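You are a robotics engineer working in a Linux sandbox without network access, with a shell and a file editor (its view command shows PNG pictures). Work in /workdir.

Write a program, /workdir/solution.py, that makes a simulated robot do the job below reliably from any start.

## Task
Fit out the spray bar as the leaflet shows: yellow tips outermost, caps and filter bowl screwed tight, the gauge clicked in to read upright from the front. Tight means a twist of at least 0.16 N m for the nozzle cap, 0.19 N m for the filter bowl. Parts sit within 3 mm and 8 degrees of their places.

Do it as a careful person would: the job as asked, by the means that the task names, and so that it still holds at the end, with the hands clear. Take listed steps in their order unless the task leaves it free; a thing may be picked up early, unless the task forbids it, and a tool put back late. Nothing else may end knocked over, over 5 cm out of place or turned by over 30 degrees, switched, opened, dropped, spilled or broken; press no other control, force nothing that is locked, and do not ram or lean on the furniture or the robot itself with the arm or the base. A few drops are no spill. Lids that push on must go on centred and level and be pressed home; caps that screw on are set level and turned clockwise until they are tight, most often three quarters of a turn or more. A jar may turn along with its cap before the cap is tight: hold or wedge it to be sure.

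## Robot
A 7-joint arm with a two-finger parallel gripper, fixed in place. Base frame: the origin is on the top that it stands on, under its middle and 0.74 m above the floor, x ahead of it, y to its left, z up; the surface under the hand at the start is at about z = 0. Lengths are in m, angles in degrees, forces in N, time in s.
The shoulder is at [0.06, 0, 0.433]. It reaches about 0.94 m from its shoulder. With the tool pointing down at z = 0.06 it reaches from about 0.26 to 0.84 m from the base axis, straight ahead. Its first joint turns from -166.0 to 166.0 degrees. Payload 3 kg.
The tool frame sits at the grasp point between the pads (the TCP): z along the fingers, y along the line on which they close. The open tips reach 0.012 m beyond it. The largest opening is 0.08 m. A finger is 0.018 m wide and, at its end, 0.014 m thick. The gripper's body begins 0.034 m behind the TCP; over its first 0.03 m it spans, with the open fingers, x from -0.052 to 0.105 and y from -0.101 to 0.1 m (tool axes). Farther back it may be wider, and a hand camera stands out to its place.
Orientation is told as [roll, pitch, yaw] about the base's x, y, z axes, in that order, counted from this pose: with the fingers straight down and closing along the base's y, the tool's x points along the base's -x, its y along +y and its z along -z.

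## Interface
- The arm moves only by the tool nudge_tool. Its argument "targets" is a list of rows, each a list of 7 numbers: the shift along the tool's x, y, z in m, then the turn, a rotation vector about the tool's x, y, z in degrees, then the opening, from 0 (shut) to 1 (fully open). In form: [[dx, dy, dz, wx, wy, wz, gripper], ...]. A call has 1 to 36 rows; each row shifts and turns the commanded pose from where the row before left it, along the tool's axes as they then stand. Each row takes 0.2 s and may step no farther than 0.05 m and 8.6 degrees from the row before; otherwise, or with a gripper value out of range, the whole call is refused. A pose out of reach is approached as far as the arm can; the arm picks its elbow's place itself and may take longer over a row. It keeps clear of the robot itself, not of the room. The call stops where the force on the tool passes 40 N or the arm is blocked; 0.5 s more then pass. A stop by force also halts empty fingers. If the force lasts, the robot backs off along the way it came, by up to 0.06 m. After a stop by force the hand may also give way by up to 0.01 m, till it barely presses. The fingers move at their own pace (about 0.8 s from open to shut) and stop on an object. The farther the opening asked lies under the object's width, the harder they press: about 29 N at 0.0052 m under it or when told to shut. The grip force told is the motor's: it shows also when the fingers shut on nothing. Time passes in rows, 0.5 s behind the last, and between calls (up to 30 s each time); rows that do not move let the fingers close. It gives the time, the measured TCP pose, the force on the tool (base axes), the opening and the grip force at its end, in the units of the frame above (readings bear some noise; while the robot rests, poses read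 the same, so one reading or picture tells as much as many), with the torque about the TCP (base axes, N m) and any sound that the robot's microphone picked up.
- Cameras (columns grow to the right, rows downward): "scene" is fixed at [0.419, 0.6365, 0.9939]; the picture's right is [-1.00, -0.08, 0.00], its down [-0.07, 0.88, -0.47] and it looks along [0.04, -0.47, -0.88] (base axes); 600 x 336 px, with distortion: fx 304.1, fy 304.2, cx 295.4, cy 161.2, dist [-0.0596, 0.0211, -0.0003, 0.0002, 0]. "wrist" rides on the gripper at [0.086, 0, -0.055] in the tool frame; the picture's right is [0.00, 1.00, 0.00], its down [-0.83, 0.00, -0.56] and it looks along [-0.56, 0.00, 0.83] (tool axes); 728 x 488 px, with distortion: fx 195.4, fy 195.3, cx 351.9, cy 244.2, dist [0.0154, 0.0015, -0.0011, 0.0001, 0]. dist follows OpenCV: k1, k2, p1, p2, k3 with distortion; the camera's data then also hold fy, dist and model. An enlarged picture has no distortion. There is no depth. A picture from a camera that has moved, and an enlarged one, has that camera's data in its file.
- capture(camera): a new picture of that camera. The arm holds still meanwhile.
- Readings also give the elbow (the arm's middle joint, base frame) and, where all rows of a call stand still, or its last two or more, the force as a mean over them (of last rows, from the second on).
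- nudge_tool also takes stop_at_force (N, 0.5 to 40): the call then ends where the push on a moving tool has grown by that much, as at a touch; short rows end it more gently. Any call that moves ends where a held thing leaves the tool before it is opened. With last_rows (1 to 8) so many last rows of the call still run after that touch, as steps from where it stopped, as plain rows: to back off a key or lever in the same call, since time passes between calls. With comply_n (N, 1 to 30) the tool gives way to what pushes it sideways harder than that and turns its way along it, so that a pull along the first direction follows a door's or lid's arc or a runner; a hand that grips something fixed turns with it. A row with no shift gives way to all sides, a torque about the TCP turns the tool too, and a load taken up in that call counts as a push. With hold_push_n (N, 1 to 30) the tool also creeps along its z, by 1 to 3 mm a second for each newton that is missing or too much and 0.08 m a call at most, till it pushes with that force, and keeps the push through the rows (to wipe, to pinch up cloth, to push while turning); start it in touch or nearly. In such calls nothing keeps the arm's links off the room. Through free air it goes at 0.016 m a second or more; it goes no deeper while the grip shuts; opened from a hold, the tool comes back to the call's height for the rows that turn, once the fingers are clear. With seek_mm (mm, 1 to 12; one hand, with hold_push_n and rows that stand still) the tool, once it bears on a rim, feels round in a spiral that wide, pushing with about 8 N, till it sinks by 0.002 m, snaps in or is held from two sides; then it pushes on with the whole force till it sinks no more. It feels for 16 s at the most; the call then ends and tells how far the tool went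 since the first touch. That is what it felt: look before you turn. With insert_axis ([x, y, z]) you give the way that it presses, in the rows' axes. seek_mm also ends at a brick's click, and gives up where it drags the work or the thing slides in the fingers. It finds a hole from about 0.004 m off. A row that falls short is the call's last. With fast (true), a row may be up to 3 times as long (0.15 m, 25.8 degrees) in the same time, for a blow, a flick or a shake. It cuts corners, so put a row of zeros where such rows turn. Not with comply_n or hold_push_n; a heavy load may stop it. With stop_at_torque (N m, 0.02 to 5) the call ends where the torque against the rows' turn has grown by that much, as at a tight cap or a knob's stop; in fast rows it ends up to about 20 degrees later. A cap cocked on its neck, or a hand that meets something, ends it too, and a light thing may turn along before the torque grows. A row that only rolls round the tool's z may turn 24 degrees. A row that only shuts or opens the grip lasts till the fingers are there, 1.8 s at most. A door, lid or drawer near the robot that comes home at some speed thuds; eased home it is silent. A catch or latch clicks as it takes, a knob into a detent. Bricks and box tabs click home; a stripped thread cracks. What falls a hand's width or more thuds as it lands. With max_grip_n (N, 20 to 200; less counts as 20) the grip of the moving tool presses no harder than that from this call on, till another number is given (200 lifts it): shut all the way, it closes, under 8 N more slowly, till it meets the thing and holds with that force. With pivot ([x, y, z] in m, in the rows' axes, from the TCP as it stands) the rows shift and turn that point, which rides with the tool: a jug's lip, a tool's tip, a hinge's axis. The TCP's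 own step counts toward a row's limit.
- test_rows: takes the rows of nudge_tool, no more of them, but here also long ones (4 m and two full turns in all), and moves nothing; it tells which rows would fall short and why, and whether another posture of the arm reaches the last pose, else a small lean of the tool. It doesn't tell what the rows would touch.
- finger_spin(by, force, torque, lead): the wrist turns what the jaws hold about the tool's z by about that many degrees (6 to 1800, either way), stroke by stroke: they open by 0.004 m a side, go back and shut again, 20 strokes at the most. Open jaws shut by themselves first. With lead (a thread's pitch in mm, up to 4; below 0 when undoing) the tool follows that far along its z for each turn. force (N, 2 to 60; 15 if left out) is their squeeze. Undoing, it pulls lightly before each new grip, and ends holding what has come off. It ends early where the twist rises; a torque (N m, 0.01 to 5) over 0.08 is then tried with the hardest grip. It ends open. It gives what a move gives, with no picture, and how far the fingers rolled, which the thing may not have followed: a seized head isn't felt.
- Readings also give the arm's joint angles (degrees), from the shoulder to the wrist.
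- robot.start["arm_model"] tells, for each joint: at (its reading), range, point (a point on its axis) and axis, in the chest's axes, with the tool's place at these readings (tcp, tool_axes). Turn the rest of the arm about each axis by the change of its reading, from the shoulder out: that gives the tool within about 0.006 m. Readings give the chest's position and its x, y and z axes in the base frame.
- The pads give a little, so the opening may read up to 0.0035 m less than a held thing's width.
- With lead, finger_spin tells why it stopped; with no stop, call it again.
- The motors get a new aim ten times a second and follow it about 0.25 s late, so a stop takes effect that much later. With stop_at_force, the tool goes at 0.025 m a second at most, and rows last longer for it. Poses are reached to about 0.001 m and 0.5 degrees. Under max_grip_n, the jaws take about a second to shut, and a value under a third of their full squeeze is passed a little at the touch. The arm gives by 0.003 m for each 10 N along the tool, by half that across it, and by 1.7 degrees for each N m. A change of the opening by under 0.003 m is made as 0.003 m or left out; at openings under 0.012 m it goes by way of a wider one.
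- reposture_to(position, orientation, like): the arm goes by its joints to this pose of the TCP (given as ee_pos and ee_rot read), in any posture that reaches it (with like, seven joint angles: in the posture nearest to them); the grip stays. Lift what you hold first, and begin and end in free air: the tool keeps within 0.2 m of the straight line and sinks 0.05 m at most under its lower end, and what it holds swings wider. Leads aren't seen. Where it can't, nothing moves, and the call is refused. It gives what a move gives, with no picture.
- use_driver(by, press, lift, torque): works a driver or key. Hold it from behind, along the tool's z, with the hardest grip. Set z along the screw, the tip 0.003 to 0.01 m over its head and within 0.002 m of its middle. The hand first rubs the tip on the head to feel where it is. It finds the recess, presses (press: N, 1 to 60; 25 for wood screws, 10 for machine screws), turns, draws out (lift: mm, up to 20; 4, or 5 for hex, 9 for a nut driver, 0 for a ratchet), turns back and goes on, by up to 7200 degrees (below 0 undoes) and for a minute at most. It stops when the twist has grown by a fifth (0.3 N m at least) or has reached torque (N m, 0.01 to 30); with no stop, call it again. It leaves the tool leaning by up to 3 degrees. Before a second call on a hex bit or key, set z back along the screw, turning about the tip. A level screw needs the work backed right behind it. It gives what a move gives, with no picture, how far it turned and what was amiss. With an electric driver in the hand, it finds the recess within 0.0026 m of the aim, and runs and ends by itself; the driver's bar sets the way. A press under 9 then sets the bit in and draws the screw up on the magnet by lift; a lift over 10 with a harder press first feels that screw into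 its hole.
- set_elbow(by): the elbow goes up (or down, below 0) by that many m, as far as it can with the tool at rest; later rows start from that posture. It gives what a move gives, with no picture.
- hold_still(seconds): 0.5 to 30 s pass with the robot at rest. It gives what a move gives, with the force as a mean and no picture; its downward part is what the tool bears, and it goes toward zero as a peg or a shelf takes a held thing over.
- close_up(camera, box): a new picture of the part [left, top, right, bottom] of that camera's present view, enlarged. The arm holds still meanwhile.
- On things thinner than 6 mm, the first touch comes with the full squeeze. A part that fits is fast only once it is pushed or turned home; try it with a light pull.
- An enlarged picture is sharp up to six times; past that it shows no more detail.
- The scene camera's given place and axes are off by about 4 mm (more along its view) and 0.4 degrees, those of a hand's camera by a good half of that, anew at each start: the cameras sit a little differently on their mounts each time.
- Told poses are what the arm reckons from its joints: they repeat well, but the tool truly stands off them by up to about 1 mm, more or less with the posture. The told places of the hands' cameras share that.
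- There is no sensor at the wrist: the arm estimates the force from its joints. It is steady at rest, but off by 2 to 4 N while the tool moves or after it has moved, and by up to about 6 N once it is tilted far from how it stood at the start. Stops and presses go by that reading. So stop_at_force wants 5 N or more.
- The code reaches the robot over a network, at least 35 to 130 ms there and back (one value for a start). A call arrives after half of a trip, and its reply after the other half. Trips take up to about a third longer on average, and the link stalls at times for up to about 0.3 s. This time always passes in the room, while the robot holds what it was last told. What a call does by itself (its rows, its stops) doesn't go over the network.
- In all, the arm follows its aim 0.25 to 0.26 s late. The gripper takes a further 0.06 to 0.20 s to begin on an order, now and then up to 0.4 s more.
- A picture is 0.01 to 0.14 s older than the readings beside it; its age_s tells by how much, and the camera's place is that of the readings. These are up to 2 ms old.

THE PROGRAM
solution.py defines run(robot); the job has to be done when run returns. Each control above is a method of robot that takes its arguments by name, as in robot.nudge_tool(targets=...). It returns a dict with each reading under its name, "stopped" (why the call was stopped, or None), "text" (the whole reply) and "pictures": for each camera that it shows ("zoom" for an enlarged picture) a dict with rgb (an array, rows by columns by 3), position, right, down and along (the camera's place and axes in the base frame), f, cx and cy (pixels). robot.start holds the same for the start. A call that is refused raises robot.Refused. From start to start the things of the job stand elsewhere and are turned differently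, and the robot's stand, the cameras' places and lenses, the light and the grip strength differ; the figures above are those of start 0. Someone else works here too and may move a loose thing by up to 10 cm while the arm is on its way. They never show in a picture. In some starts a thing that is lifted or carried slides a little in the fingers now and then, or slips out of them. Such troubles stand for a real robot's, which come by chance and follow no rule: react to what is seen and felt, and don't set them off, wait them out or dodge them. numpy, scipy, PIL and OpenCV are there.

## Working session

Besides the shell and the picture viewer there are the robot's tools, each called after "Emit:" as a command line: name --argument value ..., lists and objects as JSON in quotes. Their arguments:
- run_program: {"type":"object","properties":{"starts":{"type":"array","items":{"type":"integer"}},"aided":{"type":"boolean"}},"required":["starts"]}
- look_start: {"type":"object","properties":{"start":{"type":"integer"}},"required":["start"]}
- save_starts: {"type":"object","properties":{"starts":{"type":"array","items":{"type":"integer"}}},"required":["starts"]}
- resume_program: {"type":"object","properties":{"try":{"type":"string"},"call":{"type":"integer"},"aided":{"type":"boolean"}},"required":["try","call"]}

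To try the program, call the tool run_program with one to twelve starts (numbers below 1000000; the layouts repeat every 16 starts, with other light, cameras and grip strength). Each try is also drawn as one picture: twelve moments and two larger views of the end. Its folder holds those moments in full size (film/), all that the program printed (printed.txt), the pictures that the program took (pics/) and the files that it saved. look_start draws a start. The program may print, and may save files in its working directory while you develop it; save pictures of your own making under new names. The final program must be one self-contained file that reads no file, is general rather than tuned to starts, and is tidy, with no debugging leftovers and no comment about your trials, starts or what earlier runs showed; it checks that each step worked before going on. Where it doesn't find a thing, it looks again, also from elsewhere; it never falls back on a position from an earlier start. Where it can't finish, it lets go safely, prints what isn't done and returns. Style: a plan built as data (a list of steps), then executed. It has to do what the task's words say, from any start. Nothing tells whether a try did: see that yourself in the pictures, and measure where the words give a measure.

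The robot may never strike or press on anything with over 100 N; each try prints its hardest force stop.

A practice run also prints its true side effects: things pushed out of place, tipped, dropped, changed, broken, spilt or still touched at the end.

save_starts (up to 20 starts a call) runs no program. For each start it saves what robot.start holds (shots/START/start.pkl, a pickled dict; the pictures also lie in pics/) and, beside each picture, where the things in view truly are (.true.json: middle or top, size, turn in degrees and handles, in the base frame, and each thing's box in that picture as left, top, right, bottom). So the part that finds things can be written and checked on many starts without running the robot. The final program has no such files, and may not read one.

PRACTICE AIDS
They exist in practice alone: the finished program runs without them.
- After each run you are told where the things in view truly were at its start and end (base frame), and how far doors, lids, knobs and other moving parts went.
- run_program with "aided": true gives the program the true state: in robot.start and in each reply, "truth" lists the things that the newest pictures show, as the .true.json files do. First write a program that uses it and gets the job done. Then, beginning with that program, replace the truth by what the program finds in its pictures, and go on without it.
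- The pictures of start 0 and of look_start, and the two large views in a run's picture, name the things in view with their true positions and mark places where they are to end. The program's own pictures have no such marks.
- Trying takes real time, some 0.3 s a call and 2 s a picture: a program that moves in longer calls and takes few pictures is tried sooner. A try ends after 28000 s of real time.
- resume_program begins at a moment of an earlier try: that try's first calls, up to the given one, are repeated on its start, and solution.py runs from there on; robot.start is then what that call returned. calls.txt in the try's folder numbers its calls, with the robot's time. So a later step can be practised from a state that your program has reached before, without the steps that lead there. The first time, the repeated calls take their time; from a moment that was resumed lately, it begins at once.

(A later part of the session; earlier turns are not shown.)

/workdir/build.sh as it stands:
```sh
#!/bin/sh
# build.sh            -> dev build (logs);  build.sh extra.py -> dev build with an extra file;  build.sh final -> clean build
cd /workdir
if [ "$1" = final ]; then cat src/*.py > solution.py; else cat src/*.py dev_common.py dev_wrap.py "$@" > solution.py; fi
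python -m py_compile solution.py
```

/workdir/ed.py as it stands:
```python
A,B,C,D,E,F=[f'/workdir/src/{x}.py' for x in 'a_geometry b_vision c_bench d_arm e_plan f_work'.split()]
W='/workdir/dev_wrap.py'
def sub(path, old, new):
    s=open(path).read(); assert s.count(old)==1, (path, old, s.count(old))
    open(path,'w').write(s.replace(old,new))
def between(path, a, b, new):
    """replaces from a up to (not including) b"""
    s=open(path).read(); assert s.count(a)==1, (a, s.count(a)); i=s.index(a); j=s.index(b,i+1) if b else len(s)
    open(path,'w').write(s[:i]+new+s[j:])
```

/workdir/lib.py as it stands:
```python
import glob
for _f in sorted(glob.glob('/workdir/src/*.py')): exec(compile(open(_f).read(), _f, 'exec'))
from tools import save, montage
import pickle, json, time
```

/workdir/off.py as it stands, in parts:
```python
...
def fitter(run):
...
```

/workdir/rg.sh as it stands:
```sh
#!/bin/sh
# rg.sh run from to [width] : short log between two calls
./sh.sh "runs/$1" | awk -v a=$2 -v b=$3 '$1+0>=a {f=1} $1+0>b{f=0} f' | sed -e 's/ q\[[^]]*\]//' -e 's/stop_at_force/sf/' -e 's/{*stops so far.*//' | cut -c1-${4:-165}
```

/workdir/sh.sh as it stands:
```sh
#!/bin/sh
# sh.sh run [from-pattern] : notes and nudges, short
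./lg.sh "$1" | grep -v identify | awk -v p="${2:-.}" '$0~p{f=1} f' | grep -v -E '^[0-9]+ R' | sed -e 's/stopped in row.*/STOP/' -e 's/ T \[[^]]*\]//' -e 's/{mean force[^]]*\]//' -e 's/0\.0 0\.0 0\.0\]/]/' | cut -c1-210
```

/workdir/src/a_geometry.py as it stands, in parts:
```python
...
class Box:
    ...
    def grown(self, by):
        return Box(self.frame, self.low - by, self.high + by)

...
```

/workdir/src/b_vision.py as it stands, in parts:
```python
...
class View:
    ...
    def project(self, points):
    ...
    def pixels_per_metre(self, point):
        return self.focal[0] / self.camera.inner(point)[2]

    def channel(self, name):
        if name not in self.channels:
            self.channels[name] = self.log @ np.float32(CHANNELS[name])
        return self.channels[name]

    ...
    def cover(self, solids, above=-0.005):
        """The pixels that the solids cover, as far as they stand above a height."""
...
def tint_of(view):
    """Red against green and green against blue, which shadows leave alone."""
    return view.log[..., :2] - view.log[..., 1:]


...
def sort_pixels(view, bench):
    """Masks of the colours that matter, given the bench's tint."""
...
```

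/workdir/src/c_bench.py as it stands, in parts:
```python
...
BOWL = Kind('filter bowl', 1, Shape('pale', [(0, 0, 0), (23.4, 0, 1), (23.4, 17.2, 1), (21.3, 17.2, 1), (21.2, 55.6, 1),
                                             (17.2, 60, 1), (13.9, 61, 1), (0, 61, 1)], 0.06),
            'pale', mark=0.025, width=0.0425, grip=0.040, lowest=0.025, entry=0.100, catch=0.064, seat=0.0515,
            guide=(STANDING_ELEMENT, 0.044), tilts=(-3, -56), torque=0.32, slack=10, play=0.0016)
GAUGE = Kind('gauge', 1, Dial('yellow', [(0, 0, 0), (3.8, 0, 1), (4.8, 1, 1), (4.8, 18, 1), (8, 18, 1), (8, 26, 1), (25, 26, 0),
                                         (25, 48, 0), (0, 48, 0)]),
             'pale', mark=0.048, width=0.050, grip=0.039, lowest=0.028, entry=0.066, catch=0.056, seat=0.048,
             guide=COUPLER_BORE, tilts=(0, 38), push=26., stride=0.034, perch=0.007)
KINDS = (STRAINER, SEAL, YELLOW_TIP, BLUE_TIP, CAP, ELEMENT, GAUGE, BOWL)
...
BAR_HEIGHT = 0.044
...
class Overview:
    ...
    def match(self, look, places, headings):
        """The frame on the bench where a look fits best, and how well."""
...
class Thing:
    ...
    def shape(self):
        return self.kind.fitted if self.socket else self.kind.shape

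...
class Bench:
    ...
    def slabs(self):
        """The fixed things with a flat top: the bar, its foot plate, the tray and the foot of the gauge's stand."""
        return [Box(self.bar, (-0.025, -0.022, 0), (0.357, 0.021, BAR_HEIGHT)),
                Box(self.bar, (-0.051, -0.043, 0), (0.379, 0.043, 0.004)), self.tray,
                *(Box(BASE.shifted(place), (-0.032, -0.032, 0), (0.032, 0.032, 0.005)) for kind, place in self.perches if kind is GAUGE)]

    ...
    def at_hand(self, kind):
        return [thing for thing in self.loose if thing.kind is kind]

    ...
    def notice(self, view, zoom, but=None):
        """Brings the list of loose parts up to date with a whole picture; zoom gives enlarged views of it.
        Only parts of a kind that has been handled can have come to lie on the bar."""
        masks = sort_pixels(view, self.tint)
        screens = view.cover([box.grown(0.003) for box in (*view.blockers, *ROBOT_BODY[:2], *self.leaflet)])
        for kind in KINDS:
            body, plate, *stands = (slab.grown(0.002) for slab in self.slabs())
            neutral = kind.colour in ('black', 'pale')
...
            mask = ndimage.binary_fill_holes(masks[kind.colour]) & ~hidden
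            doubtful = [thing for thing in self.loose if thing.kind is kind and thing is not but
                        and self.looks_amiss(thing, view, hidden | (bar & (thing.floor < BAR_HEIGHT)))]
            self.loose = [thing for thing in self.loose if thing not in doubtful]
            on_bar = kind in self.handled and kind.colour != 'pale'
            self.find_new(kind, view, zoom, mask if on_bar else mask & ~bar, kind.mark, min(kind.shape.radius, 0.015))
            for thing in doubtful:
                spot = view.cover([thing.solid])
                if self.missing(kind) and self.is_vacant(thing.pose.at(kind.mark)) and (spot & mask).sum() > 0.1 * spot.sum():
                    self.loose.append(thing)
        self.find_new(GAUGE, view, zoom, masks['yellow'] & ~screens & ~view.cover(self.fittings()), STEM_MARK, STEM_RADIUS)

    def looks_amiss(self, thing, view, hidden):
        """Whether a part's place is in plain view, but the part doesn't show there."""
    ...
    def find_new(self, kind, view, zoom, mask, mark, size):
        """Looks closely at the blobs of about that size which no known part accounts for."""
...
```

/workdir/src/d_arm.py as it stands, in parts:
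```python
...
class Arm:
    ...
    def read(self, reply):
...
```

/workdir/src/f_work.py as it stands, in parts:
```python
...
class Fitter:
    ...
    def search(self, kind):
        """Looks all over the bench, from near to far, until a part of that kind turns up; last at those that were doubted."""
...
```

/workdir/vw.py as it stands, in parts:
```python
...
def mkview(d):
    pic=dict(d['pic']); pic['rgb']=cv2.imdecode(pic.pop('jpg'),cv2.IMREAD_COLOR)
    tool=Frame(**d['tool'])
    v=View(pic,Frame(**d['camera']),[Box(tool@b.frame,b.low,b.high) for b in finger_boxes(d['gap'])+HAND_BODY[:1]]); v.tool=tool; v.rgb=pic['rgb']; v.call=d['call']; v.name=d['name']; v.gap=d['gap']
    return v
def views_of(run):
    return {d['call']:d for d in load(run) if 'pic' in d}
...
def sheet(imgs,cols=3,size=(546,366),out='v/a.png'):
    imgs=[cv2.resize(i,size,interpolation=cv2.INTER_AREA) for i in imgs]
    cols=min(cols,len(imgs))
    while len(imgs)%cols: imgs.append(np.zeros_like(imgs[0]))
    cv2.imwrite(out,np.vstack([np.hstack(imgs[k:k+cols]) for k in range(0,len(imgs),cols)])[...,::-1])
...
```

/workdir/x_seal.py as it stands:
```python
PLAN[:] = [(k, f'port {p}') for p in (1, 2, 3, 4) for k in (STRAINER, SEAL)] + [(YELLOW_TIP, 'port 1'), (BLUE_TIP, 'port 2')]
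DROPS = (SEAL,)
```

```bash
cd /workdir && ./rg.sh 043_start109 410 540 200 | grep "#" | grep -v "notice\|search\|choose\|way_to" | head -60
```

```text
  # push_down (F[332.1 -300.7 89.9] h310.0 7) -> 0.0046 
  # locate SdarkP[332.3 -301.0 82.0]->(P[331.4 -299.9 83.9]ax[-0.04 0.025 0.999] 0) TRUE seal d[0.8 -0.2 0.6] tilt 18 yaw 175.0
  # locate SdarkP[332.3 -301.0 82.0]->(P[331.4 -299.7 84.0]ax[-0.031 0.021 0.999] 0) TRUE seal d[0.7 -0.4 0.5] tilt 18 yaw 175.0
  # > lift_off (sealP[332.3 -301.0 82.0])
  # locate SdarkP[332.3 -301.0 82.0]->(P[332.5 -300.8 82.4]ax[-0.032 0.057 0.998] 0) TRUE seal d[-0.3 0.5 2.1] tilt 18 yaw 175.0
  # locate SredP[332.8 -300.1 50.0]->(P[332.6 -300.8 49.9] 0.429) TRUE strainer d[-0.6 0.8 0.6] tilt 0 yaw 146.0
  # > set_down ()
  # > lower (Way(at [421.9 -59.7 15.9] h10 l-30 hov[0.0 0.0 72.0] c0.11) [0.42 -0.06 0.0])
  # measure_load like 0.43 d[97.9 -222.2 86.8] P[-4.9 0.1 12.4]ax[0.5 -0.005 -0.866] lean -30.0 tilt 0.1 TRUE none
  # locate SdarkP[332.3 -301.0 82.0]->(P[332.3 -301.2 79.1]ax[-0.01 0.004 1.0] 0) TRUE strainer d[-0.2 0.2 -12.6] tilt 0 yaw 145.0
  # locate SredP[332.8 -300.1 50.0]->(P[332.7 -301.3 50.0] 1) TRUE strainer d[-0.7 0.3 0.5] tilt 0 yaw 145.0
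  # !! TROUBLE in put the seal is not in its place
  # > recover ()
  # > look_at ([0.332 -0.301 0.125] 0.22)
  # > inspect (port 3)
  # locate SredP[332.8 -300.1 50.0]->(P[332.2 -301.0 49.9]ax[0.005 -0.011 1.0] 1) TRUE strainer d[-0.3 0.2 0.6] tilt 0 yaw 145.0
  # > take (sealP[420.7 -60.1 0.0] Way(at [420.7 -60.1 13.2] h0 l-0 hov[0.0 0.0 72.0] c0.02))
  # locate SdarkP[420.7 -60.1 0.0]->(P[422.0 -60.7 -0.7] 1) TRUE seal d[-1.0 0.7 0.7] tilt 0 yaw -127.0
  # locate SdarkP[422.0 -60.7 -0.7]->(P[421.5 -60.5 -0.1] 0.89) TRUE seal d[-0.5 0.5 0.1] tilt 0 yaw -127.0
  # !! TROUBLE in take the fingers missed the seal
  # > recover ()
  # > look_at ([0.422 -0.061 0.085] 0.22)
  # > inspect (port 3)
  # locate SredP[332.8 -300.1 50.0]->(P[332.2 -301.0 49.8]ax[0.005 -0.01 1.0] 1) TRUE strainer d[-0.3 0.2 0.7] tilt 0 yaw 145.0
  # > take (sealP[790.7 -285.7 14.7] Way(at [790.3 -285.4 26.1] h320 l10 hov[0.0 0.0 57.0] c0.32))
  # locate SdarkP[790.7 -285.7 14.7]->(P[788.1 -285.0 14.8] 1) TRUE seal d[-1.1 1.0 0.2] tilt 0 yaw 180.0
  # locate SdarkP[788.1 -285.0 14.8]->(P[787.6 -285.1 15.6] 0.894) TRUE seal d[-0.6 1.1 -0.6] tilt 0 yaw 180.0
  # measure_load like 0.93 d[-0.1 -0.6 0.1] P[1.9 -0.0 11.0]ax[-0.17 0.0 -0.985] lean 9.8 tilt 0.1 TRUE seal d[-0.5 0.6 -0.1] tilt 1 yaw -180.0
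  # > put (port 3 Way(at [332.8 -300.0 93.1] h280 l10 hov[0.0 0.0 27.0] c0.15))
  # measure_load like 0.96 d[0.0 -0.8 0.2] P[1.9 -0.0 11.0]ax[-0.17 0.0 -0.985] lean 9.8 tilt 0.0 TRUE seal d[-0.1 1.0 0.4] tilt 1 yaw 140.0
  # locate SredP[332.8 -300.1 50.0]->(P[332.1 -301.3 50.1] 1) TRUE strainer d[-0.1 0.3 0.4] tilt 0 yaw 145.0
  # push_down (F[332.1 -301.2 93.1] h280.0 7) -> 0.00206 
  # locate SdarkP[332.1 -301.3 82.0]->(P[332.0 -300.5 82.4]ax[0.008 0.008 1.0] 1) TRUE seal d[-0.0 0.5 -3.9] tilt 0 yaw 140.0
  # > fit (seal port 4)
  # > look_at ([0.422 -0.231 0.0] 0.24)
  # > look_at ([0.131 -0.267 0.0] 0.24)
```

```bash
cd /workdir && ./rg.sh 043_start109 462 471 170 | grep -v "notice\|search\|way_to"; ./rg.sh 043_start109 505 535 170 | grep -v "notice\|search\|way_to"; python vw.py runs/043_start109 465 470 474 -g
```

```text
463 n {1 [-1.3 -0.6 0.0 ] g 32.0} -> 636.4 [0.422 -0.0609 0.0854] [-0.1 0.0 -0.1] F [0.7 -0.1 -0.3] gap 0.0317 0.0    
464 n {7 [0.0 0.0 62.0 ] g 32.0 sf: 10} -> 639.5 [0.422 -0.0609 0.0229] [-0.1 0.0 -0.1] F [1.5 -1.5 0.5] gap 0.0317 0.2    
465 n {3 [0.0 0.0 10.0 ] g 32.0 sf: 10} -> 640.6 [0.4222 -0.061 0.013] [-0.1 0.0 -0.1] F [0.3 -0.6 -0.9] gap 0.0317 0.2    
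  # locate SdarkP[422.0 -60.7 -0.7]->(P[421.5 -60.5 -0.1] 0.89) TRUE seal d[-0.5 0.5 0.1] tilt 0 yaw -127.0
468 n {1 [0.0 0.0 0.0 ] g 19.5} -> 642.8 [0.4222 -0.061 0.013] [-0.1 0.0 -0.1] F [0.4 -0.7 -0.9] gap 0.014 13.4   } 
469 n {1 [0.0 0.0 0.0 ] g 32.0} -> 643.7 [0.4221 -0.061 0.013] [-0.1 0.0 -0.1] F [0.2 -0.6 -0.9] gap 0.0317 0.2   } 
470 n {2 [0.0 0.0 -10.0 ] g 32.0} -> 644.7 [0.422 -0.0607 0.0232] [-0.1 0.0 -0.1] F [0.0 -0.2 -0.9] gap 0.0317 0.1    
471 n {4 [0.0 0.0 -62.0 ] g 32.0} -> 646.0 [0.422 -0.0609 0.085] [-0.1 -0.1 -0.1] F [1.9 0.3 -0.2] gap 0.0317 0.0    
  # !! TROUBLE in take the fingers missed the seal
  # > recover ()
507 n {1 [2.5 -1.2 -0.5 ] g 32.0} -> 685.5 [0.788 -0.2851 0.084] [0.1 -9.9 -40.0] F [0.7 0.3 -0.4] gap 0.032 0.1    
508 n {5 [8.2 0.0 46.5 ] g 32.0 sf: 10} -> 688.0 [0.7881 -0.2846 0.0367] [0.1 -9.8 -40.1] F [2.4 0.2 -0.7] gap 0.032 0.0    
509 n {3 [1.7 0.0 9.8 ] g 32.0 sf: 10} -> 689.2 [0.7879 -0.2846 0.0265] [0.1 -9.8 -40.1] F [1.8 0.4 -0.3] gap 0.032 0.1    
  # locate SdarkP[788.1 -285.0 14.8]->(P[787.6 -285.1 15.6] 0.894) TRUE seal d[-0.6 1.1 -0.6] tilt 0 yaw 180.0
512 n {1 [0.0 0.0 0.0 ] g 19.5} -> 691.3 [0.788 -0.2846 0.0266] [0.1 -9.8 -40.1] F [1.8 0.4 -0.4] gap 0.0202 4.5   } 
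513 n {2 [-1.7 0.0 -9.8 ] g 19.5 sf: 18} -> 692.2 [0.7882 -0.2847 0.0365] [0.1 -9.8 -40.1] F [0.8 -0.2 -0.5] gap 0.0205 4.8    
514 n {1 [0.0 0.0 0.0 ] g 19.5} -> 693.0 [0.7882 -0.2848 0.0365] [0.1 -9.8 -40.1] F [0.7 -0.3 -0.5] gap 0.0205 4.3   } 
515 n {3 [-8.2 0.0 -46.5 ] g 19.5} -> 694.2 [0.7873 -0.2843 0.0828] [0.1 -9.8 -40.0] F [0.6 0.2 -1.0] gap 0.0205 4.2    
  # measure_load like 0.93 d[-0.1 -0.6 0.1] P[1.9 -0.0 11.0]ax[-0.17 0.0 -0.985] lean 9.8 tilt 0.1 TRUE seal d[-0.5 0.6 -0.1] tilt 1 yaw -180.0
  # > put (port 3 Way(at [332.8 -300.0 93.1] h280 l10 hov[0.0 0.0 27.0] c0.15))
  # measure_load like 0.96 d[0.0 -0.8 0.2] P[1.9 -0.0 11.0]ax[-0.17 0.0 -0.985] lean 9.8 tilt 0.0 TRUE seal d[-0.1 1.0 0.4] tilt 1 yaw 140.0
  # locate SredP[332.8 -300.1 50.0]->(P[332.1 -301.3 50.1] 1) TRUE strainer d[-0.1 0.3 0.4] tilt 0 yaw 145.0
524 n {2 [1.0 -0.9 12.0 -] g 19.5} -> 703.4 [0.3323 -0.3016 0.1086] [0.0 -9.8 -80.2] F [1.8 -0.6 -0.7] gap 0.0205 4.6    
525 n {3 [1.4 -0.0 7.9 ] g 19.5 sf: 7.0} -> 704.5 [0.3318 -0.3019 0.1009] [0.0 -9.9 -80.2] F [1.7 0.4 -0.9] gap 0.0205 4.0    
526 n {9 [1.7 -0.0 10.0 ] g 19.5 sf: 7.0} -> 706.6 [0.3325 -0.3007 0.095] [0.1 -9.8 -80.2] F [1.0 0.5 0.4] gap 0.02 18.9 STOP
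527 n {5 [0.8 -0.0 4.9 0.1 0.0 -0.2] g 19.5 sf: 7.0} -> 707.5 [0.3325 -0.301 0.0952] [0.1 -9.8 -80.2] F [0.5 0.5 0.7] gap 0.0196 32.0 STOP
  # push_down (F[332.1 -301.2 93.1] h280.0 7) -> 0.00206 
528 n {1 [0.0 0.0 0.0 ] g 32.0} -> 708.6 [0.3325 -0.301 0.0951] [0.0 -9.8 -80.2] F [0.4 0.3 0.3] gap 0.0315 0.0   } 
529 n {2 [-2.2 0.0 -12.8 ] g 32.0} -> 709.6 [0.3329 -0.3002 0.1079] [0.1 -9.8 -80.1] F [1.3 -0.3 -1.4] gap 0.0315 0.1    
530 n {1 [-2.0 0.0 -11.8 ] g 32.0} -> 710.3 [0.3323 -0.3001 0.1194] [0.0 -9.8 -80.2] F [1.9 0.5 0.5] gap 0.0315 0.1    
  # locate SdarkP[332.1 -301.3 82.0]->(P[332.0 -300.5 82.4]ax[0.008 0.008 1.0] 1) TRUE seal d[-0.0 0.5 -3.9] tilt 0 yaw 140.0
  # > fit (seal port 4)
  # > look_at ([0.422 -0.231 0.0] 0.24)
534 n {1 [0.0 0.0 0.0 ] g 80.0} -> 714.8 [0.4224 -0.231 0.2404] [0.1 15.1 -32.3] F [2.1 -0.8 -0.6] gap 0.08 0.0   } 
  # > look_at ([0.131 -0.267 0.0] 0.24)
```

View /workdir/v/a.png

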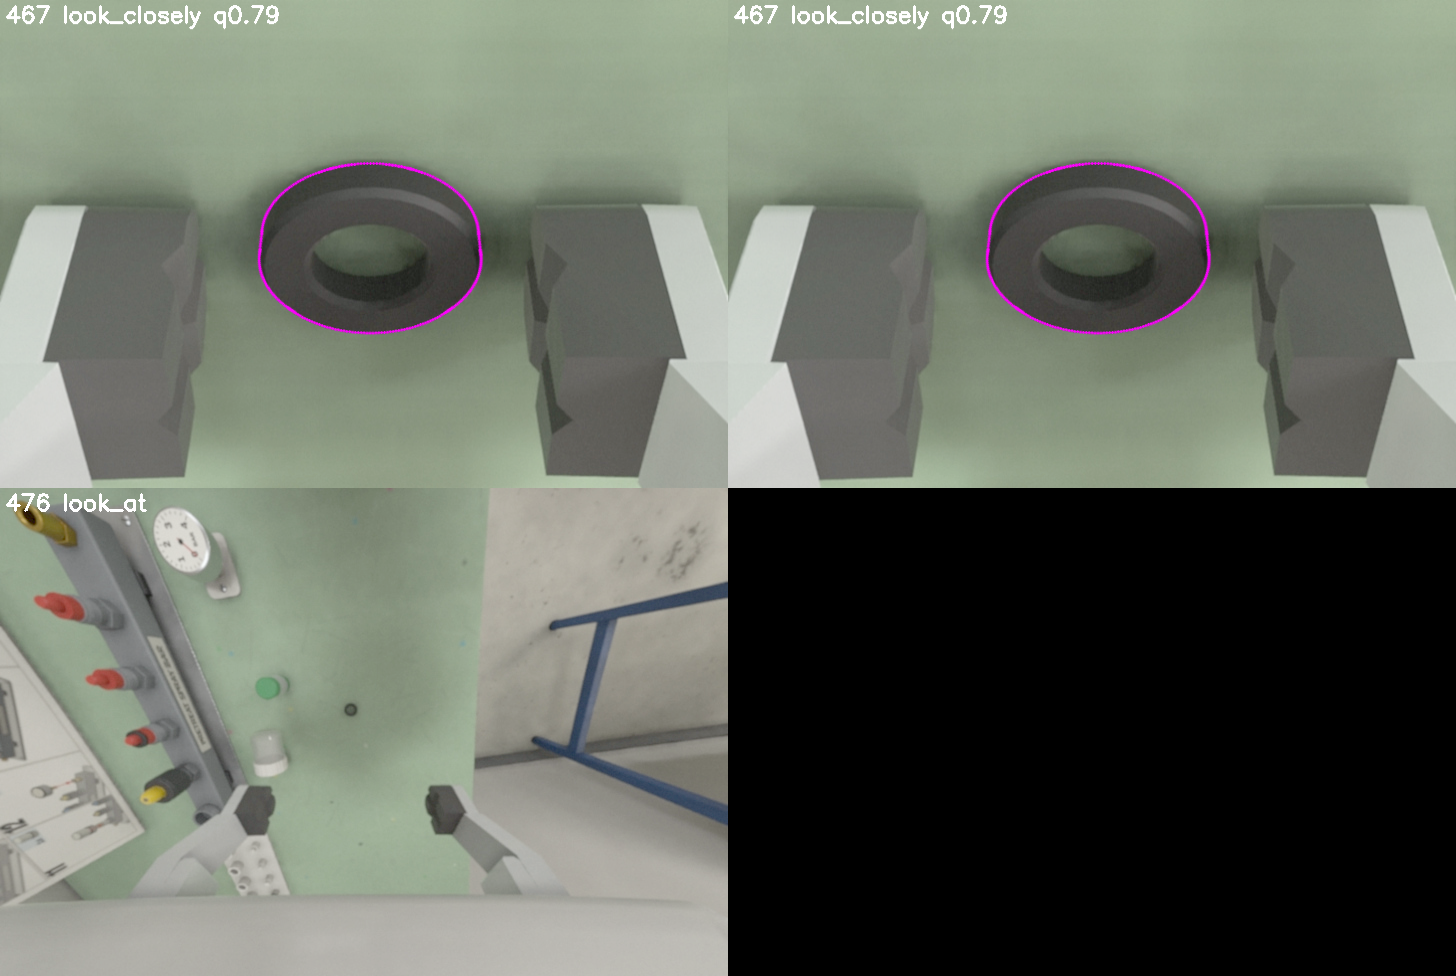

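```bash
cd /workdir && cat > t48.py <<'E'
import re,glob,sys
for r in sorted(sum((glob.glob(g) for g in sys.argv[1:]),[])):
    L=[l for l in open(r+'/log.txt')]
    for i,l in enumerate(L):
        m=re.match(r"(\d+) nudge_tool \{'targets': '1 rows sum \[0.0, 0.0, 0.0, 0.0, 0.0, 0.0\] g 19.5'\} -> \S+ \[(.*?)\] \[(.*?)\].* gap (\S+) (\S+)",l)
        if m and 'g 19.5' not in L[i-1] and float(m.group(2).split(',')[2])<.0215:
            nxt=[re.search(r'gap (\S+ \S+)',x).group(1) for x in L[i+1:i+5] if 'gap ' in x]
            ml=next((x for x in L[i+1:i+12] if 'measure_load' in x or 'TROUBLE' in x),'')
            print(r[5:],m.group(1),m.group(2).split(',')[2],m.group(3).split(',')[:2],m.group(4),m.group(5),nxt[:3],re.sub(r'd\[.*?\]|P\[.*?\]ax\[.*?\]','',ml.strip())[:80])
E
python t48.py 'runs/03[6-9]*' 'runs/04*' | cut -c1-200 | tail -40
```

```text
038_start11 489  0.0138 ['0.2', ' 0.0'] 0.0179 2.5 ['0.032 0.0', '0.032 0.1', '0.032 0.0'] # !! TROUBLE in take the fingers missed the seal
038_start11 515  0.0129 ['0.1', ' 0.1'] 0.02 0.0 ['0.0191 0.1', '0.0191 0.0', '0.0191 0.1'] # !! TROUBLE in measure_load the seal slipped out of the fingers
038_start11 558  0.0134 ['0.1', ' 0.1'] 0.0182 2.3 ['0.0322 0.0', '0.0322 0.0', '0.0322 0.0'] # !! TROUBLE in take the fingers missed the seal
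038_start11 599  0.0156 ['0.0', ' 20.2'] 0.02 1.0 ['0.0196 0.1', '0.0196 0.0', '0.0196 0.0'] # !! TROUBLE in measure_load the seal slipped out of the fingers
038_start11 642  0.015 ['0.0', ' -10.2'] 0.0198 1.1 ['0.0317 0.0', '0.0317 0.1', '0.0317 0.1'] # !! TROUBLE in take the fingers missed the seal
038_start11 683  0.0161 ['-0.3', ' 29.8'] 0.0198 0.2 ['0.0317 0.1', '0.0317 0.1', '0.0317 0.0'] # !! TROUBLE in take the fingers missed the seal
038_start11 724  0.0159 ['0.1', ' -19.8'] 0.0196 0.9 ['0.0315 0.0', '0.0315 0.0', '0.0315 0.1'] # !! TROUBLE in take the fingers missed the seal
038_start11 750  0.0132 ['-0.1', ' 0.1'] 0.0198 0.8 ['0.0317 0.1', '0.0317 0.0', '0.0317 0.1'] # !! TROUBLE in take the fingers missed the seal
038_start11 791  0.013 ['-0.2', ' 0.0'] 0.0198 0.2 ['0.0317 0.0', '0.0317 0.1', '0.0317 0.1'] # !! TROUBLE in take the fingers missed the seal
038_start5 322  0.0133 ['-0.1', ' -0.2'] 0.0196 1.3 ['0.0325 0.0', '0.0325 0.1', '0.0325 0.0'] # !! TROUBLE in take the fingers missed the seal
038_start5 348  0.0134 ['0.0', ' -0.2'] 0.0179 2.6 ['0.0318 0.0', '0.0318 0.1', '0.0318 0.1'] # !! TROUBLE in take the fingers missed the seal
038_start5 374  0.014 ['0.0', ' -0.1'] 0.0194 1.5 ['0.0325 0.0', '0.0325 0.1', '0.0325 0.2'] # !! TROUBLE in take the fingers missed the seal
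038_start5 400  0.0134 ['0.0', ' 0.0'] 0.0194 1.1 ['0.0325 0.0', '0.0325 0.1', '0.0325 0.0'] # !! TROUBLE in take the fingers missed the seal
038_start5 426  0.0145 ['0.2', ' 10.1'] 0.0199 0.0 ['0.032 0.1', '0.032 0.1', '0.032 0.1'] # !! TROUBLE in take the fingers missed the seal
038_start5 452  0.0132 ['0.1', ' 0.1'] 0.0194 1.3 ['0.0325 0.0', '0.0325 0.1', '0.0325 0.0'] # !! TROUBLE in take the fingers missed the seal
038_start5 570  0.0139 ['0.1', ' 0.0'] 0.0196 0.8 ['0.0316 0.0', '0.0316 0.2', '0.0316 0.0'] # !! TROUBLE in take the fingers missed the seal
038_start5 611  0.0138 ['0.2', ' 0.0'] 0.0197 0.0 ['0.032 0.1', '0.032 0.0', '0.032 0.1'] # !! TROUBLE in take the fingers missed the seal
038_start5 637  0.014 ['0.2', ' 0.2'] 0.018 2.3 ['0.0321 0.1', '0.0321 0.0', '0.0321 0.0'] # !! TROUBLE in take the fingers missed the seal
038_start5 663  0.0136 ['0.0', ' -0.1'] 0.0184 3.0 ['0.0323 0.1', '0.0323 0.0', '0.0323 0.1'] # !! TROUBLE in take the fingers missed the seal
038_start5 704  0.0134 ['0.2', ' 0.1'] 0.0197 0.6 ['0.0316 0.0', '0.0316 0.0', '0.0316 0.0'] # !! TROUBLE in take the fingers missed the seal
038_start5 745  0.0159 ['-0.1', ' 19.9'] 0.0196 1.3 ['0.0316 0.0', '0.0316 0.1', '0.0316 0.1'] # !! TROUBLE in take the fingers missed the seal
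038_start5 771  0.0133 ['0.1', ' 0.0'] 0.0196 0.2 ['0.0318 0.0', '0.0318 0.0', '0.0318 0.1'] # !! TROUBLE in take the fingers missed the seal
038_start5 812  0.0155 ['-0.1', ' -20.1'] 0.0197 1.3 ['0.0316 0.0', '0.0316 0.1', '0.0316 0.1'] # !! TROUBLE in take the fingers missed the seal
040_start5 2  0.0137 ['0.1', ' 0.0'] 0.0196 1.2 ['0.0196 1.0', '0.0196 0.9'] 
040_start5 14  0.0123 ['0.1', ' 0.0'] 0.0201 1.3 ['0.0201 2.0', '0.0201 1.7'] 
040_start5 26  0.0124 ['0.1', ' 0.0'] 0.0291 0.0 ['0.0179 3.2', '0.0179 2.4'] 
040_start5 38  0.0125 ['0.0', ' 0.0'] 0.0201 0.0 ['0.0194 1.0', '0.0194 1.7'] 
041_start0 1614  0.0131 ['-0.1', ' 0.0'] 0.0195 0.0 ['0.0198 0.8', '0.0198 0.7', '0.0198 0.7'] # measure_load like 0.91   lean -0.0 tilt 0.1 TRUE seal  tilt 180 yaw -114.0
041_start0 2142  0.0184 ['0.0', ' 0.1'] 0.0198 0.7 ['0.0198 1.9', '0.0198 1.0', '0.0198 0.9'] # measure_load like 0.92   lean -0.1 tilt 0.0 TRUE none
041_start0 2196  0.0147 ['-0.2', ' 10.1'] 0.0195 0.0 ['0.0195 0.0', '0.0195 0.0', '0.0195 0.0'] # !! TROUBLE in measure_load the seal was not seen in the fingers
041_start0 2247  0.015 ['-0.1', ' 10.2'] 0.0185 2.4 ['0.0185 2.6', '0.0185 2.4', '0.0185 2.2'] # measure_load like 1.00   lean -9.7 tilt 0.4 TRUE seal  tilt 2 yaw -86.0
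041_start0 2460  0.0174 ['5.1', ' -0.1'] 0.0213 5.7 ['0.0195 0.5', '0.0195 0.7', '0.0195 0.5'] # measure_load like 0.96   lean -0.0 tilt 0.5 TRUE none
041_start0 2488  0.0157 ['0.1', ' 20.2'] 0.0198 1.2 ['0.0198 1.3', '0.0198 1.2', '0.0198 0.7'] # measure_load like 0.95   lean -20.2 tilt 0.1 TRUE seal  tilt 180 yaw 135.0
041_start11 1486  0.0159 ['-0.1', ' 20.0'] 0.0184 2.6 ['0.0184 2.7', '0.0184 3.0', '0.0184 2.1'] # measure_load like 0.43   lean -20.0 tilt 0.1 TRUE seal  tilt 27 yaw -98.0
041_start11 2160  0.0147 ['0.2', ' 10.1'] 0.0196 1.2 ['0.0196 0.9', '0.0196 0.8', '0.0196 0.6'] # measure_load like 1.00   lean -10.3 tilt 0.3 TRUE seal  tilt 4 yaw -177.0
041_start5 1035  0.0135 ['-0.1', ' -0.2'] 0.0197 1.2 ['0.0197 1.6', '0.0197 1.1', '0.0197 1.6'] # measure_load like 0.95   lean 0.2 tilt 0.1 TRUE seal  tilt 3 yaw 166.0
041_start7 1171  0.0156 ['-0.1', ' 20.2'] 0.0183 2.2 ['0.0185 2.6', '0.0185 2.5', '0.0185 2.9'] # measure_load like 0.66   lean -20.2 tilt 0.1 TRUE seal  tilt 18 yaw -106.0
041_start7 2074  0.0145 ['0.2', ' 10.0'] 0.0196 0.4 ['0.0196 1.2', '0.0196 1.3', '0.0196 0.6'] # measure_load like 1.00   lean -10.0 tilt 0.2 TRUE seal  tilt 1 yaw -101.0
043_start109 468  0.013 ['-0.1', ' 0.0'] 0.014 13.4 ['0.0317 0.2', '0.0317 0.1', '0.0317 0.0'] # !! TROUBLE in take the fingers missed the seal
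043_start109 561  0.0132 ['0.1', ' 0.0'] 0.0198 0.7 ['0.0198 0.9', '0.0198 0.6', '0.0198 1.1'] # measure_load like 1.00   lean -0.3 tilt 0.3 TRUE seal  tilt 2 yaw -128.0
```

```bash
cd /workdir && awk '/^47[2-9] /{f=1} /^50[0-9] /{f=0} f' runs/043_start109/log.txt | grep "#" | cut -c1-150 | head -30; awk '/^53[3-9] /{f=1} /^55[5-9] /{f=0} f' runs/043_start109/log.txt | grep "#" | cut -c1-150 | head -20; sed -n '/^def sort_pixels/,/^class /p' src/*.py | head -30
```

```text
  # > look_at ([0.422, -0.061, 0.085] 0.22)
  # identify seal(P[178.5, -295.4, 4.1] 1)
  # identify seal(P[454.9, -283.0, 4.0] 0)
  # identify seal(P[240.3, -282.1, 14.6]ax[-0.998, -0.037, -0.041] 0.289)
  # identify seal(P[416.8, -281.7, 4.0] 0)
  # identify seal(P[488.1, -284.3, 14.5]ax[0.998, 0.054, 0.01] 0.17)
  # identify seal(P[315.9, -281.7, 4.0] 0)
  # identify seal(P[372.7, -282.4, 4.0] 0)
  # identify seal(P[349.6, -282.1, 4.0] 0)
  # identify seal(P[287.3, -282.3, 4.0] 0)
  # notice 0 1 1 2 3 1 1 1
  # > inspect (port 3)
  # locate SredP[332.8, -300.1, 50.0]->(P[332.2, -301.0, 49.8]ax[0.005, -0.01, 1.0] 1) TRUE strainer d[-0.3, 0.2, 0.7] tilt 0 yaw 145.0
  # > search (seal)
  # choose (seal port 3) -> (sealP[790.7, -285.7, 14.7] Way(at [790.3, -285.4, 26.1] h320 l10 hov[0.0, 0.0, 57.0] c0.32 q[-19.0, 69.0, -3.0, 64.0, -1.
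  # > take (sealP[790.7, -285.7, 14.7] Way(at [790.3, -285.4, 26.1] h320 l10 hov[0.0, 0.0, 57.0] c0.32 q[-19.0, 69.0, -3.0, 64.0, -1.0, 38.0, 21.0]))
  # identify seal(P[457.5, -303.2, 54.5]ax[-0.95, 0.313, -0.021] 0.0765)
  # identify seal(P[500.4, -313.2, 44.3] 0.162)
  # identify seal(P[406.9, -307.6, 54.6]ax[0.99, 0.138, -0.021] 0.27)
  # notice 0 0 1 2 3 1 1 1
  # > look_at ([0.131, -0.267, 0.0] 0.24)
  # identify seal(P[422.1, -62.9, -0.1] 0.948)
  # notice 0 1 1 2 3 1 1 1
  # choose (seal port 4) -> (sealP[422.1, -62.9, -0.1] Way(at [422.1, -62.9, 13.2] h0 l-0 hov[0.0, 0.0, 72.0] c0.02 q[-10.0, 26.0, -0.0, 156.0, -0.0, 
  # > take (sealP[422.1, -62.9, -0.1] Way(at [422.1, -62.9, 13.2] h0 l-0 hov[0.0, 0.0, 72.0] c0.02 q[-10.0, 26.0, -0.0, 156.0, -0.0, -3.0, -10.0]))
  # notice 0 1 1 2 3 1 1 1
  # locate SdarkP[422.1, -62.9, -0.1]->(P[422.2, -61.0, -0.5] 1) TRUE seal d[-1.2, 1.0, 0.5] tilt 0 yaw -129.0
def sort_pixels(view, bench):
    """Masks of the colours that matter, given the bench's tint."""
    tint, light = tint_of(view) - np.float32(bench), view.channel('light')
    masks = {'bench': np.linalg.norm(tint, axis=-1) < 0.14}
    for name, direction, strength in (('red', -9, 0.65), ('yellow', 63, 0.45), ('green', 147, 0.33), ('blue', -125, 0.45),
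                                      ('neutral', -45, 0.13)):
        along, across = tint @ level(direction)[:2], tint @ level(direction + 90)[:2]
        masks[name] = (along > strength) & (np.abs(across) < 0.5 * along + 0.05)
    small = [cv2.resize(np.float32(image), None, fx=0.125, fy=0.125, interpolation=cv2.INTER_AREA)
             for image in (masks['bench'] * light, masks['bench'])]
    lit, share = (cv2.GaussianBlur(image, (0, 0), 3) + 1e-3 * image.mean() + 1e-9 for image in small)
    light = light - cv2.resize(lit / share, light.shape[::-1])
    masks['black'] = (light < -0.45) & (np.linalg.norm(tint, axis=-1) < 0.45) & ((light < -0.9) | ~masks['bench'])
    masks['pale'] = masks['neutral'] & ~masks['red'] & (light > -0.1)
    masks['grey'] = masks['neutral'] & (light < 0)
    masks['other'] = ~masks['bench']
    return masks


# ---------------------------------------------------------------- the parts and the bar

@dataclass(eq=False)
class Kind:
```

```bash
cd /workdir && cat > t49.py <<'E'
from off import *
from vw import *
r='runs/043_start109'
f=fitter(r); V=views_of(r); b=f.bench
imgs=[]
for c in (476,536):
    c=min(V,key=lambda k:abs(k-c)+100*(V[k]['point'] is not None)); v=mkview(V[c]); m=sort_pixels(v,b.tint)
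    x,y=v.project(np.array([.421,-.0605,.002])).astype(int); print(c,x,y,v.pixels_per_metre(np.array([.421,-.0605,.002])))
    cr=lambda a: cv2.resize(a[max(y-20,0):y+20,x-30:x+30],(480,320),interpolation=cv2.INTER_NEAREST)
    light=v.channel('light'); print(np.round(light[y,x-10:x+11]-np.median(light[y-20:y+20,x-30:x+30]),2)); print(np.round(np.linalg.norm((tint_of(v)-b.tint)[y,x-10:x+11],axis=-1),2))
    imgs+=[cr(v.rgb),cr(np.uint8(m['black'])[...,None].repeat(3,2)*255),cv2.resize(np.uint8(m['black'])[...,None].repeat(3,2)*255,(480,320))]
sheet(imgs,3,(480,320))
E
python t49.py
```

```text
476 350 221 656.025268218402
[-0.08 -0.1  -0.14 -0.26 -0.53 -0.85 -0.87 -0.72 -0.62 -0.61 -0.63 -0.63
 -0.66 -0.75 -0.89 -0.98 -0.79 -0.44 -0.21 -0.1  -0.06]
[0.02 0.02 0.02 0.02 0.04 0.04 0.04 0.08 0.08 0.06 0.04 0.03 0.05 0.06
 0.07 0.03 0.01 0.02 0.02 0.01 0.03]
536 448 156 679.8171271537368
[-0.05 -0.09 -0.18 -0.36 -0.65 -0.9  -0.88 -0.72 -0.57 -0.48 -0.46 -0.46
 -0.48 -0.57 -0.78 -0.96 -0.91 -0.65 -0.34 -0.11 -0.01]
[0.01 0.01 0.01 0.01 0.03 0.09 0.14 0.12 0.08 0.07 0.07 0.05 0.05 0.07
 0.09 0.13 0.14 0.12 0.06 0.04 0.03]
```

View /workdir/v/a.png

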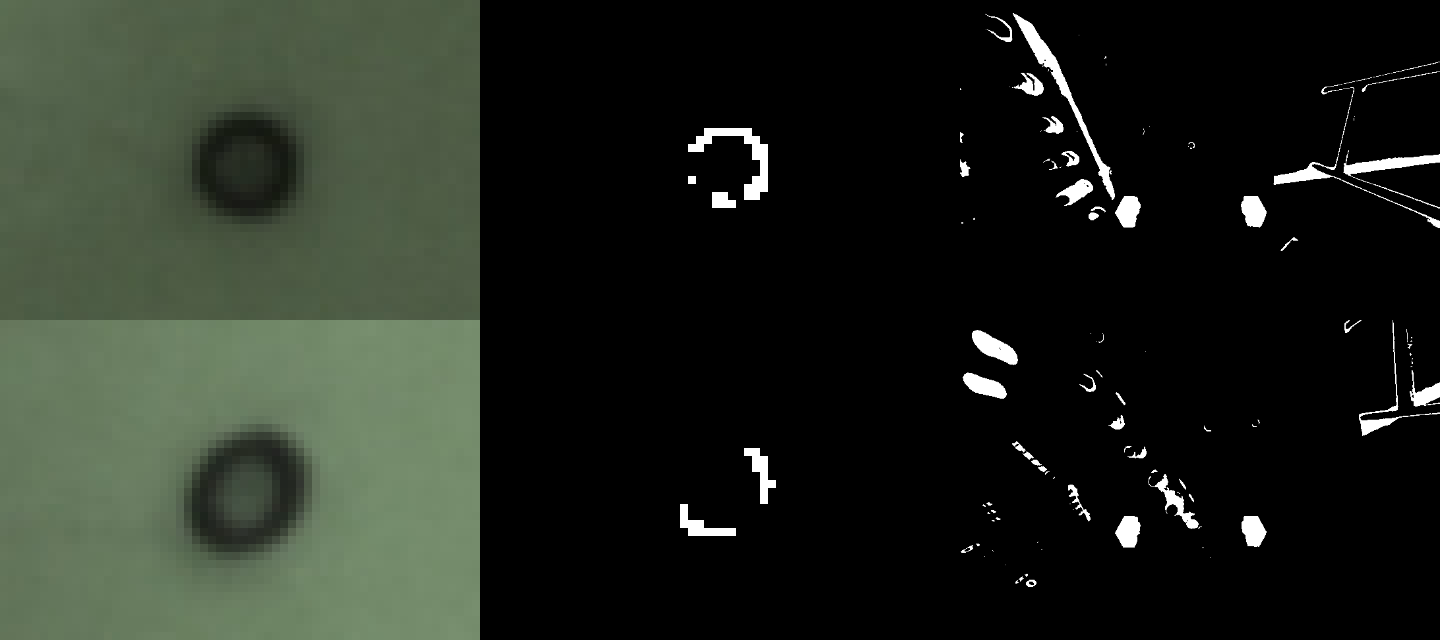

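```bash
cd /workdir && python - <<'E'
from ed import *
sub(B,"""    masks['black'] = (light < -0.45) & (np.linalg.norm(tint, axis=-1) < 0.45) & ((light < -0.9) | ~masks['bench'])
""","""    shadow = masks['bench'] & (light > -0.9) & (cv2.morphologyEx(light, cv2.MORPH_BLACKHAT, np.ones((19, 19))) < 0.45)
    masks['black'] = (light < -0.45) & (np.linalg.norm(tint, axis=-1) < 0.45) & ~shadow
""") if "masks['black'] = (light" in open(B).read() else sub(C,"""    masks['black'] = (light < -0.45) & (np.linalg.norm(tint, axis=-1) < 0.45) & ((light < -0.9) | ~masks['bench'])
""","""    shadow = masks['bench'] & (light > -0.9) & (cv2.morphologyEx(light, cv2.MORPH_BLACKHAT, np.ones((19, 19))) < 0.45)
    masks['black'] = (light < -0.45) & (np.linalg.norm(tint, axis=-1) < 0.45) & ~shadow
""")
between(C,"        for kind in KINDS:\n            body, plate","            for thing in doubtful:",'''        body, plate, *stands = (slab.grown(0.002) for slab in self.slabs())
        flanks = view.cover([body]) & ~view.cover([body], BAR_HEIGHT)
        for kind in KINDS:
            neutral = kind.colour in ('black', 'pale')
            fittings, bar = (view.cover(solids, -0.005 if neutral else kind.mark) for solids in (self.fittings(), [body] + [plate] * neutral))
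            hidden = screens | fittings | view.cover([stand.grown(0.006) for stand in {GAUGE: stands[:1], BOWL: stands}.get(kind, [])])
            mask = ndimage.binary_fill_holes(masks[kind.colour]) & ~hidden
            doubtful = [thing for thing in self.at_hand(kind) if thing is not but and self.looks_amiss(thing, view, hidden | bar)]
            self.loose = [thing for thing in self.loose if thing not in doubtful]
            passed_over = flanks & neutral if kind in self.handled and kind.colour != 'pale' else bar
            self.find_new(kind, view, zoom, mask & ~passed_over, kind.mark, min(kind.shape.radius, 0.015))
''')
E
./build.sh && python t49.py >/dev/null
```

```text
(no output)
```

View /workdir/v/a.png

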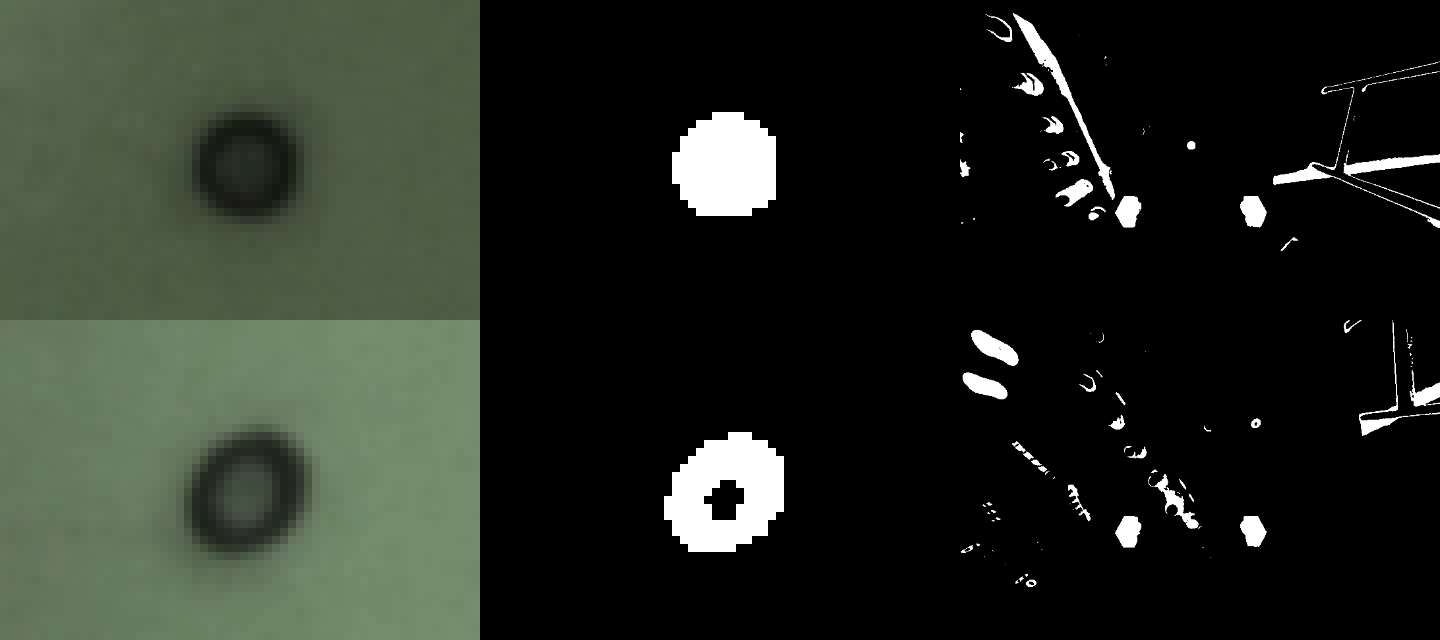

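```bash
cd /workdir && ./build.sh x_drop.py x_seal.py
```

```text
(no output)
```

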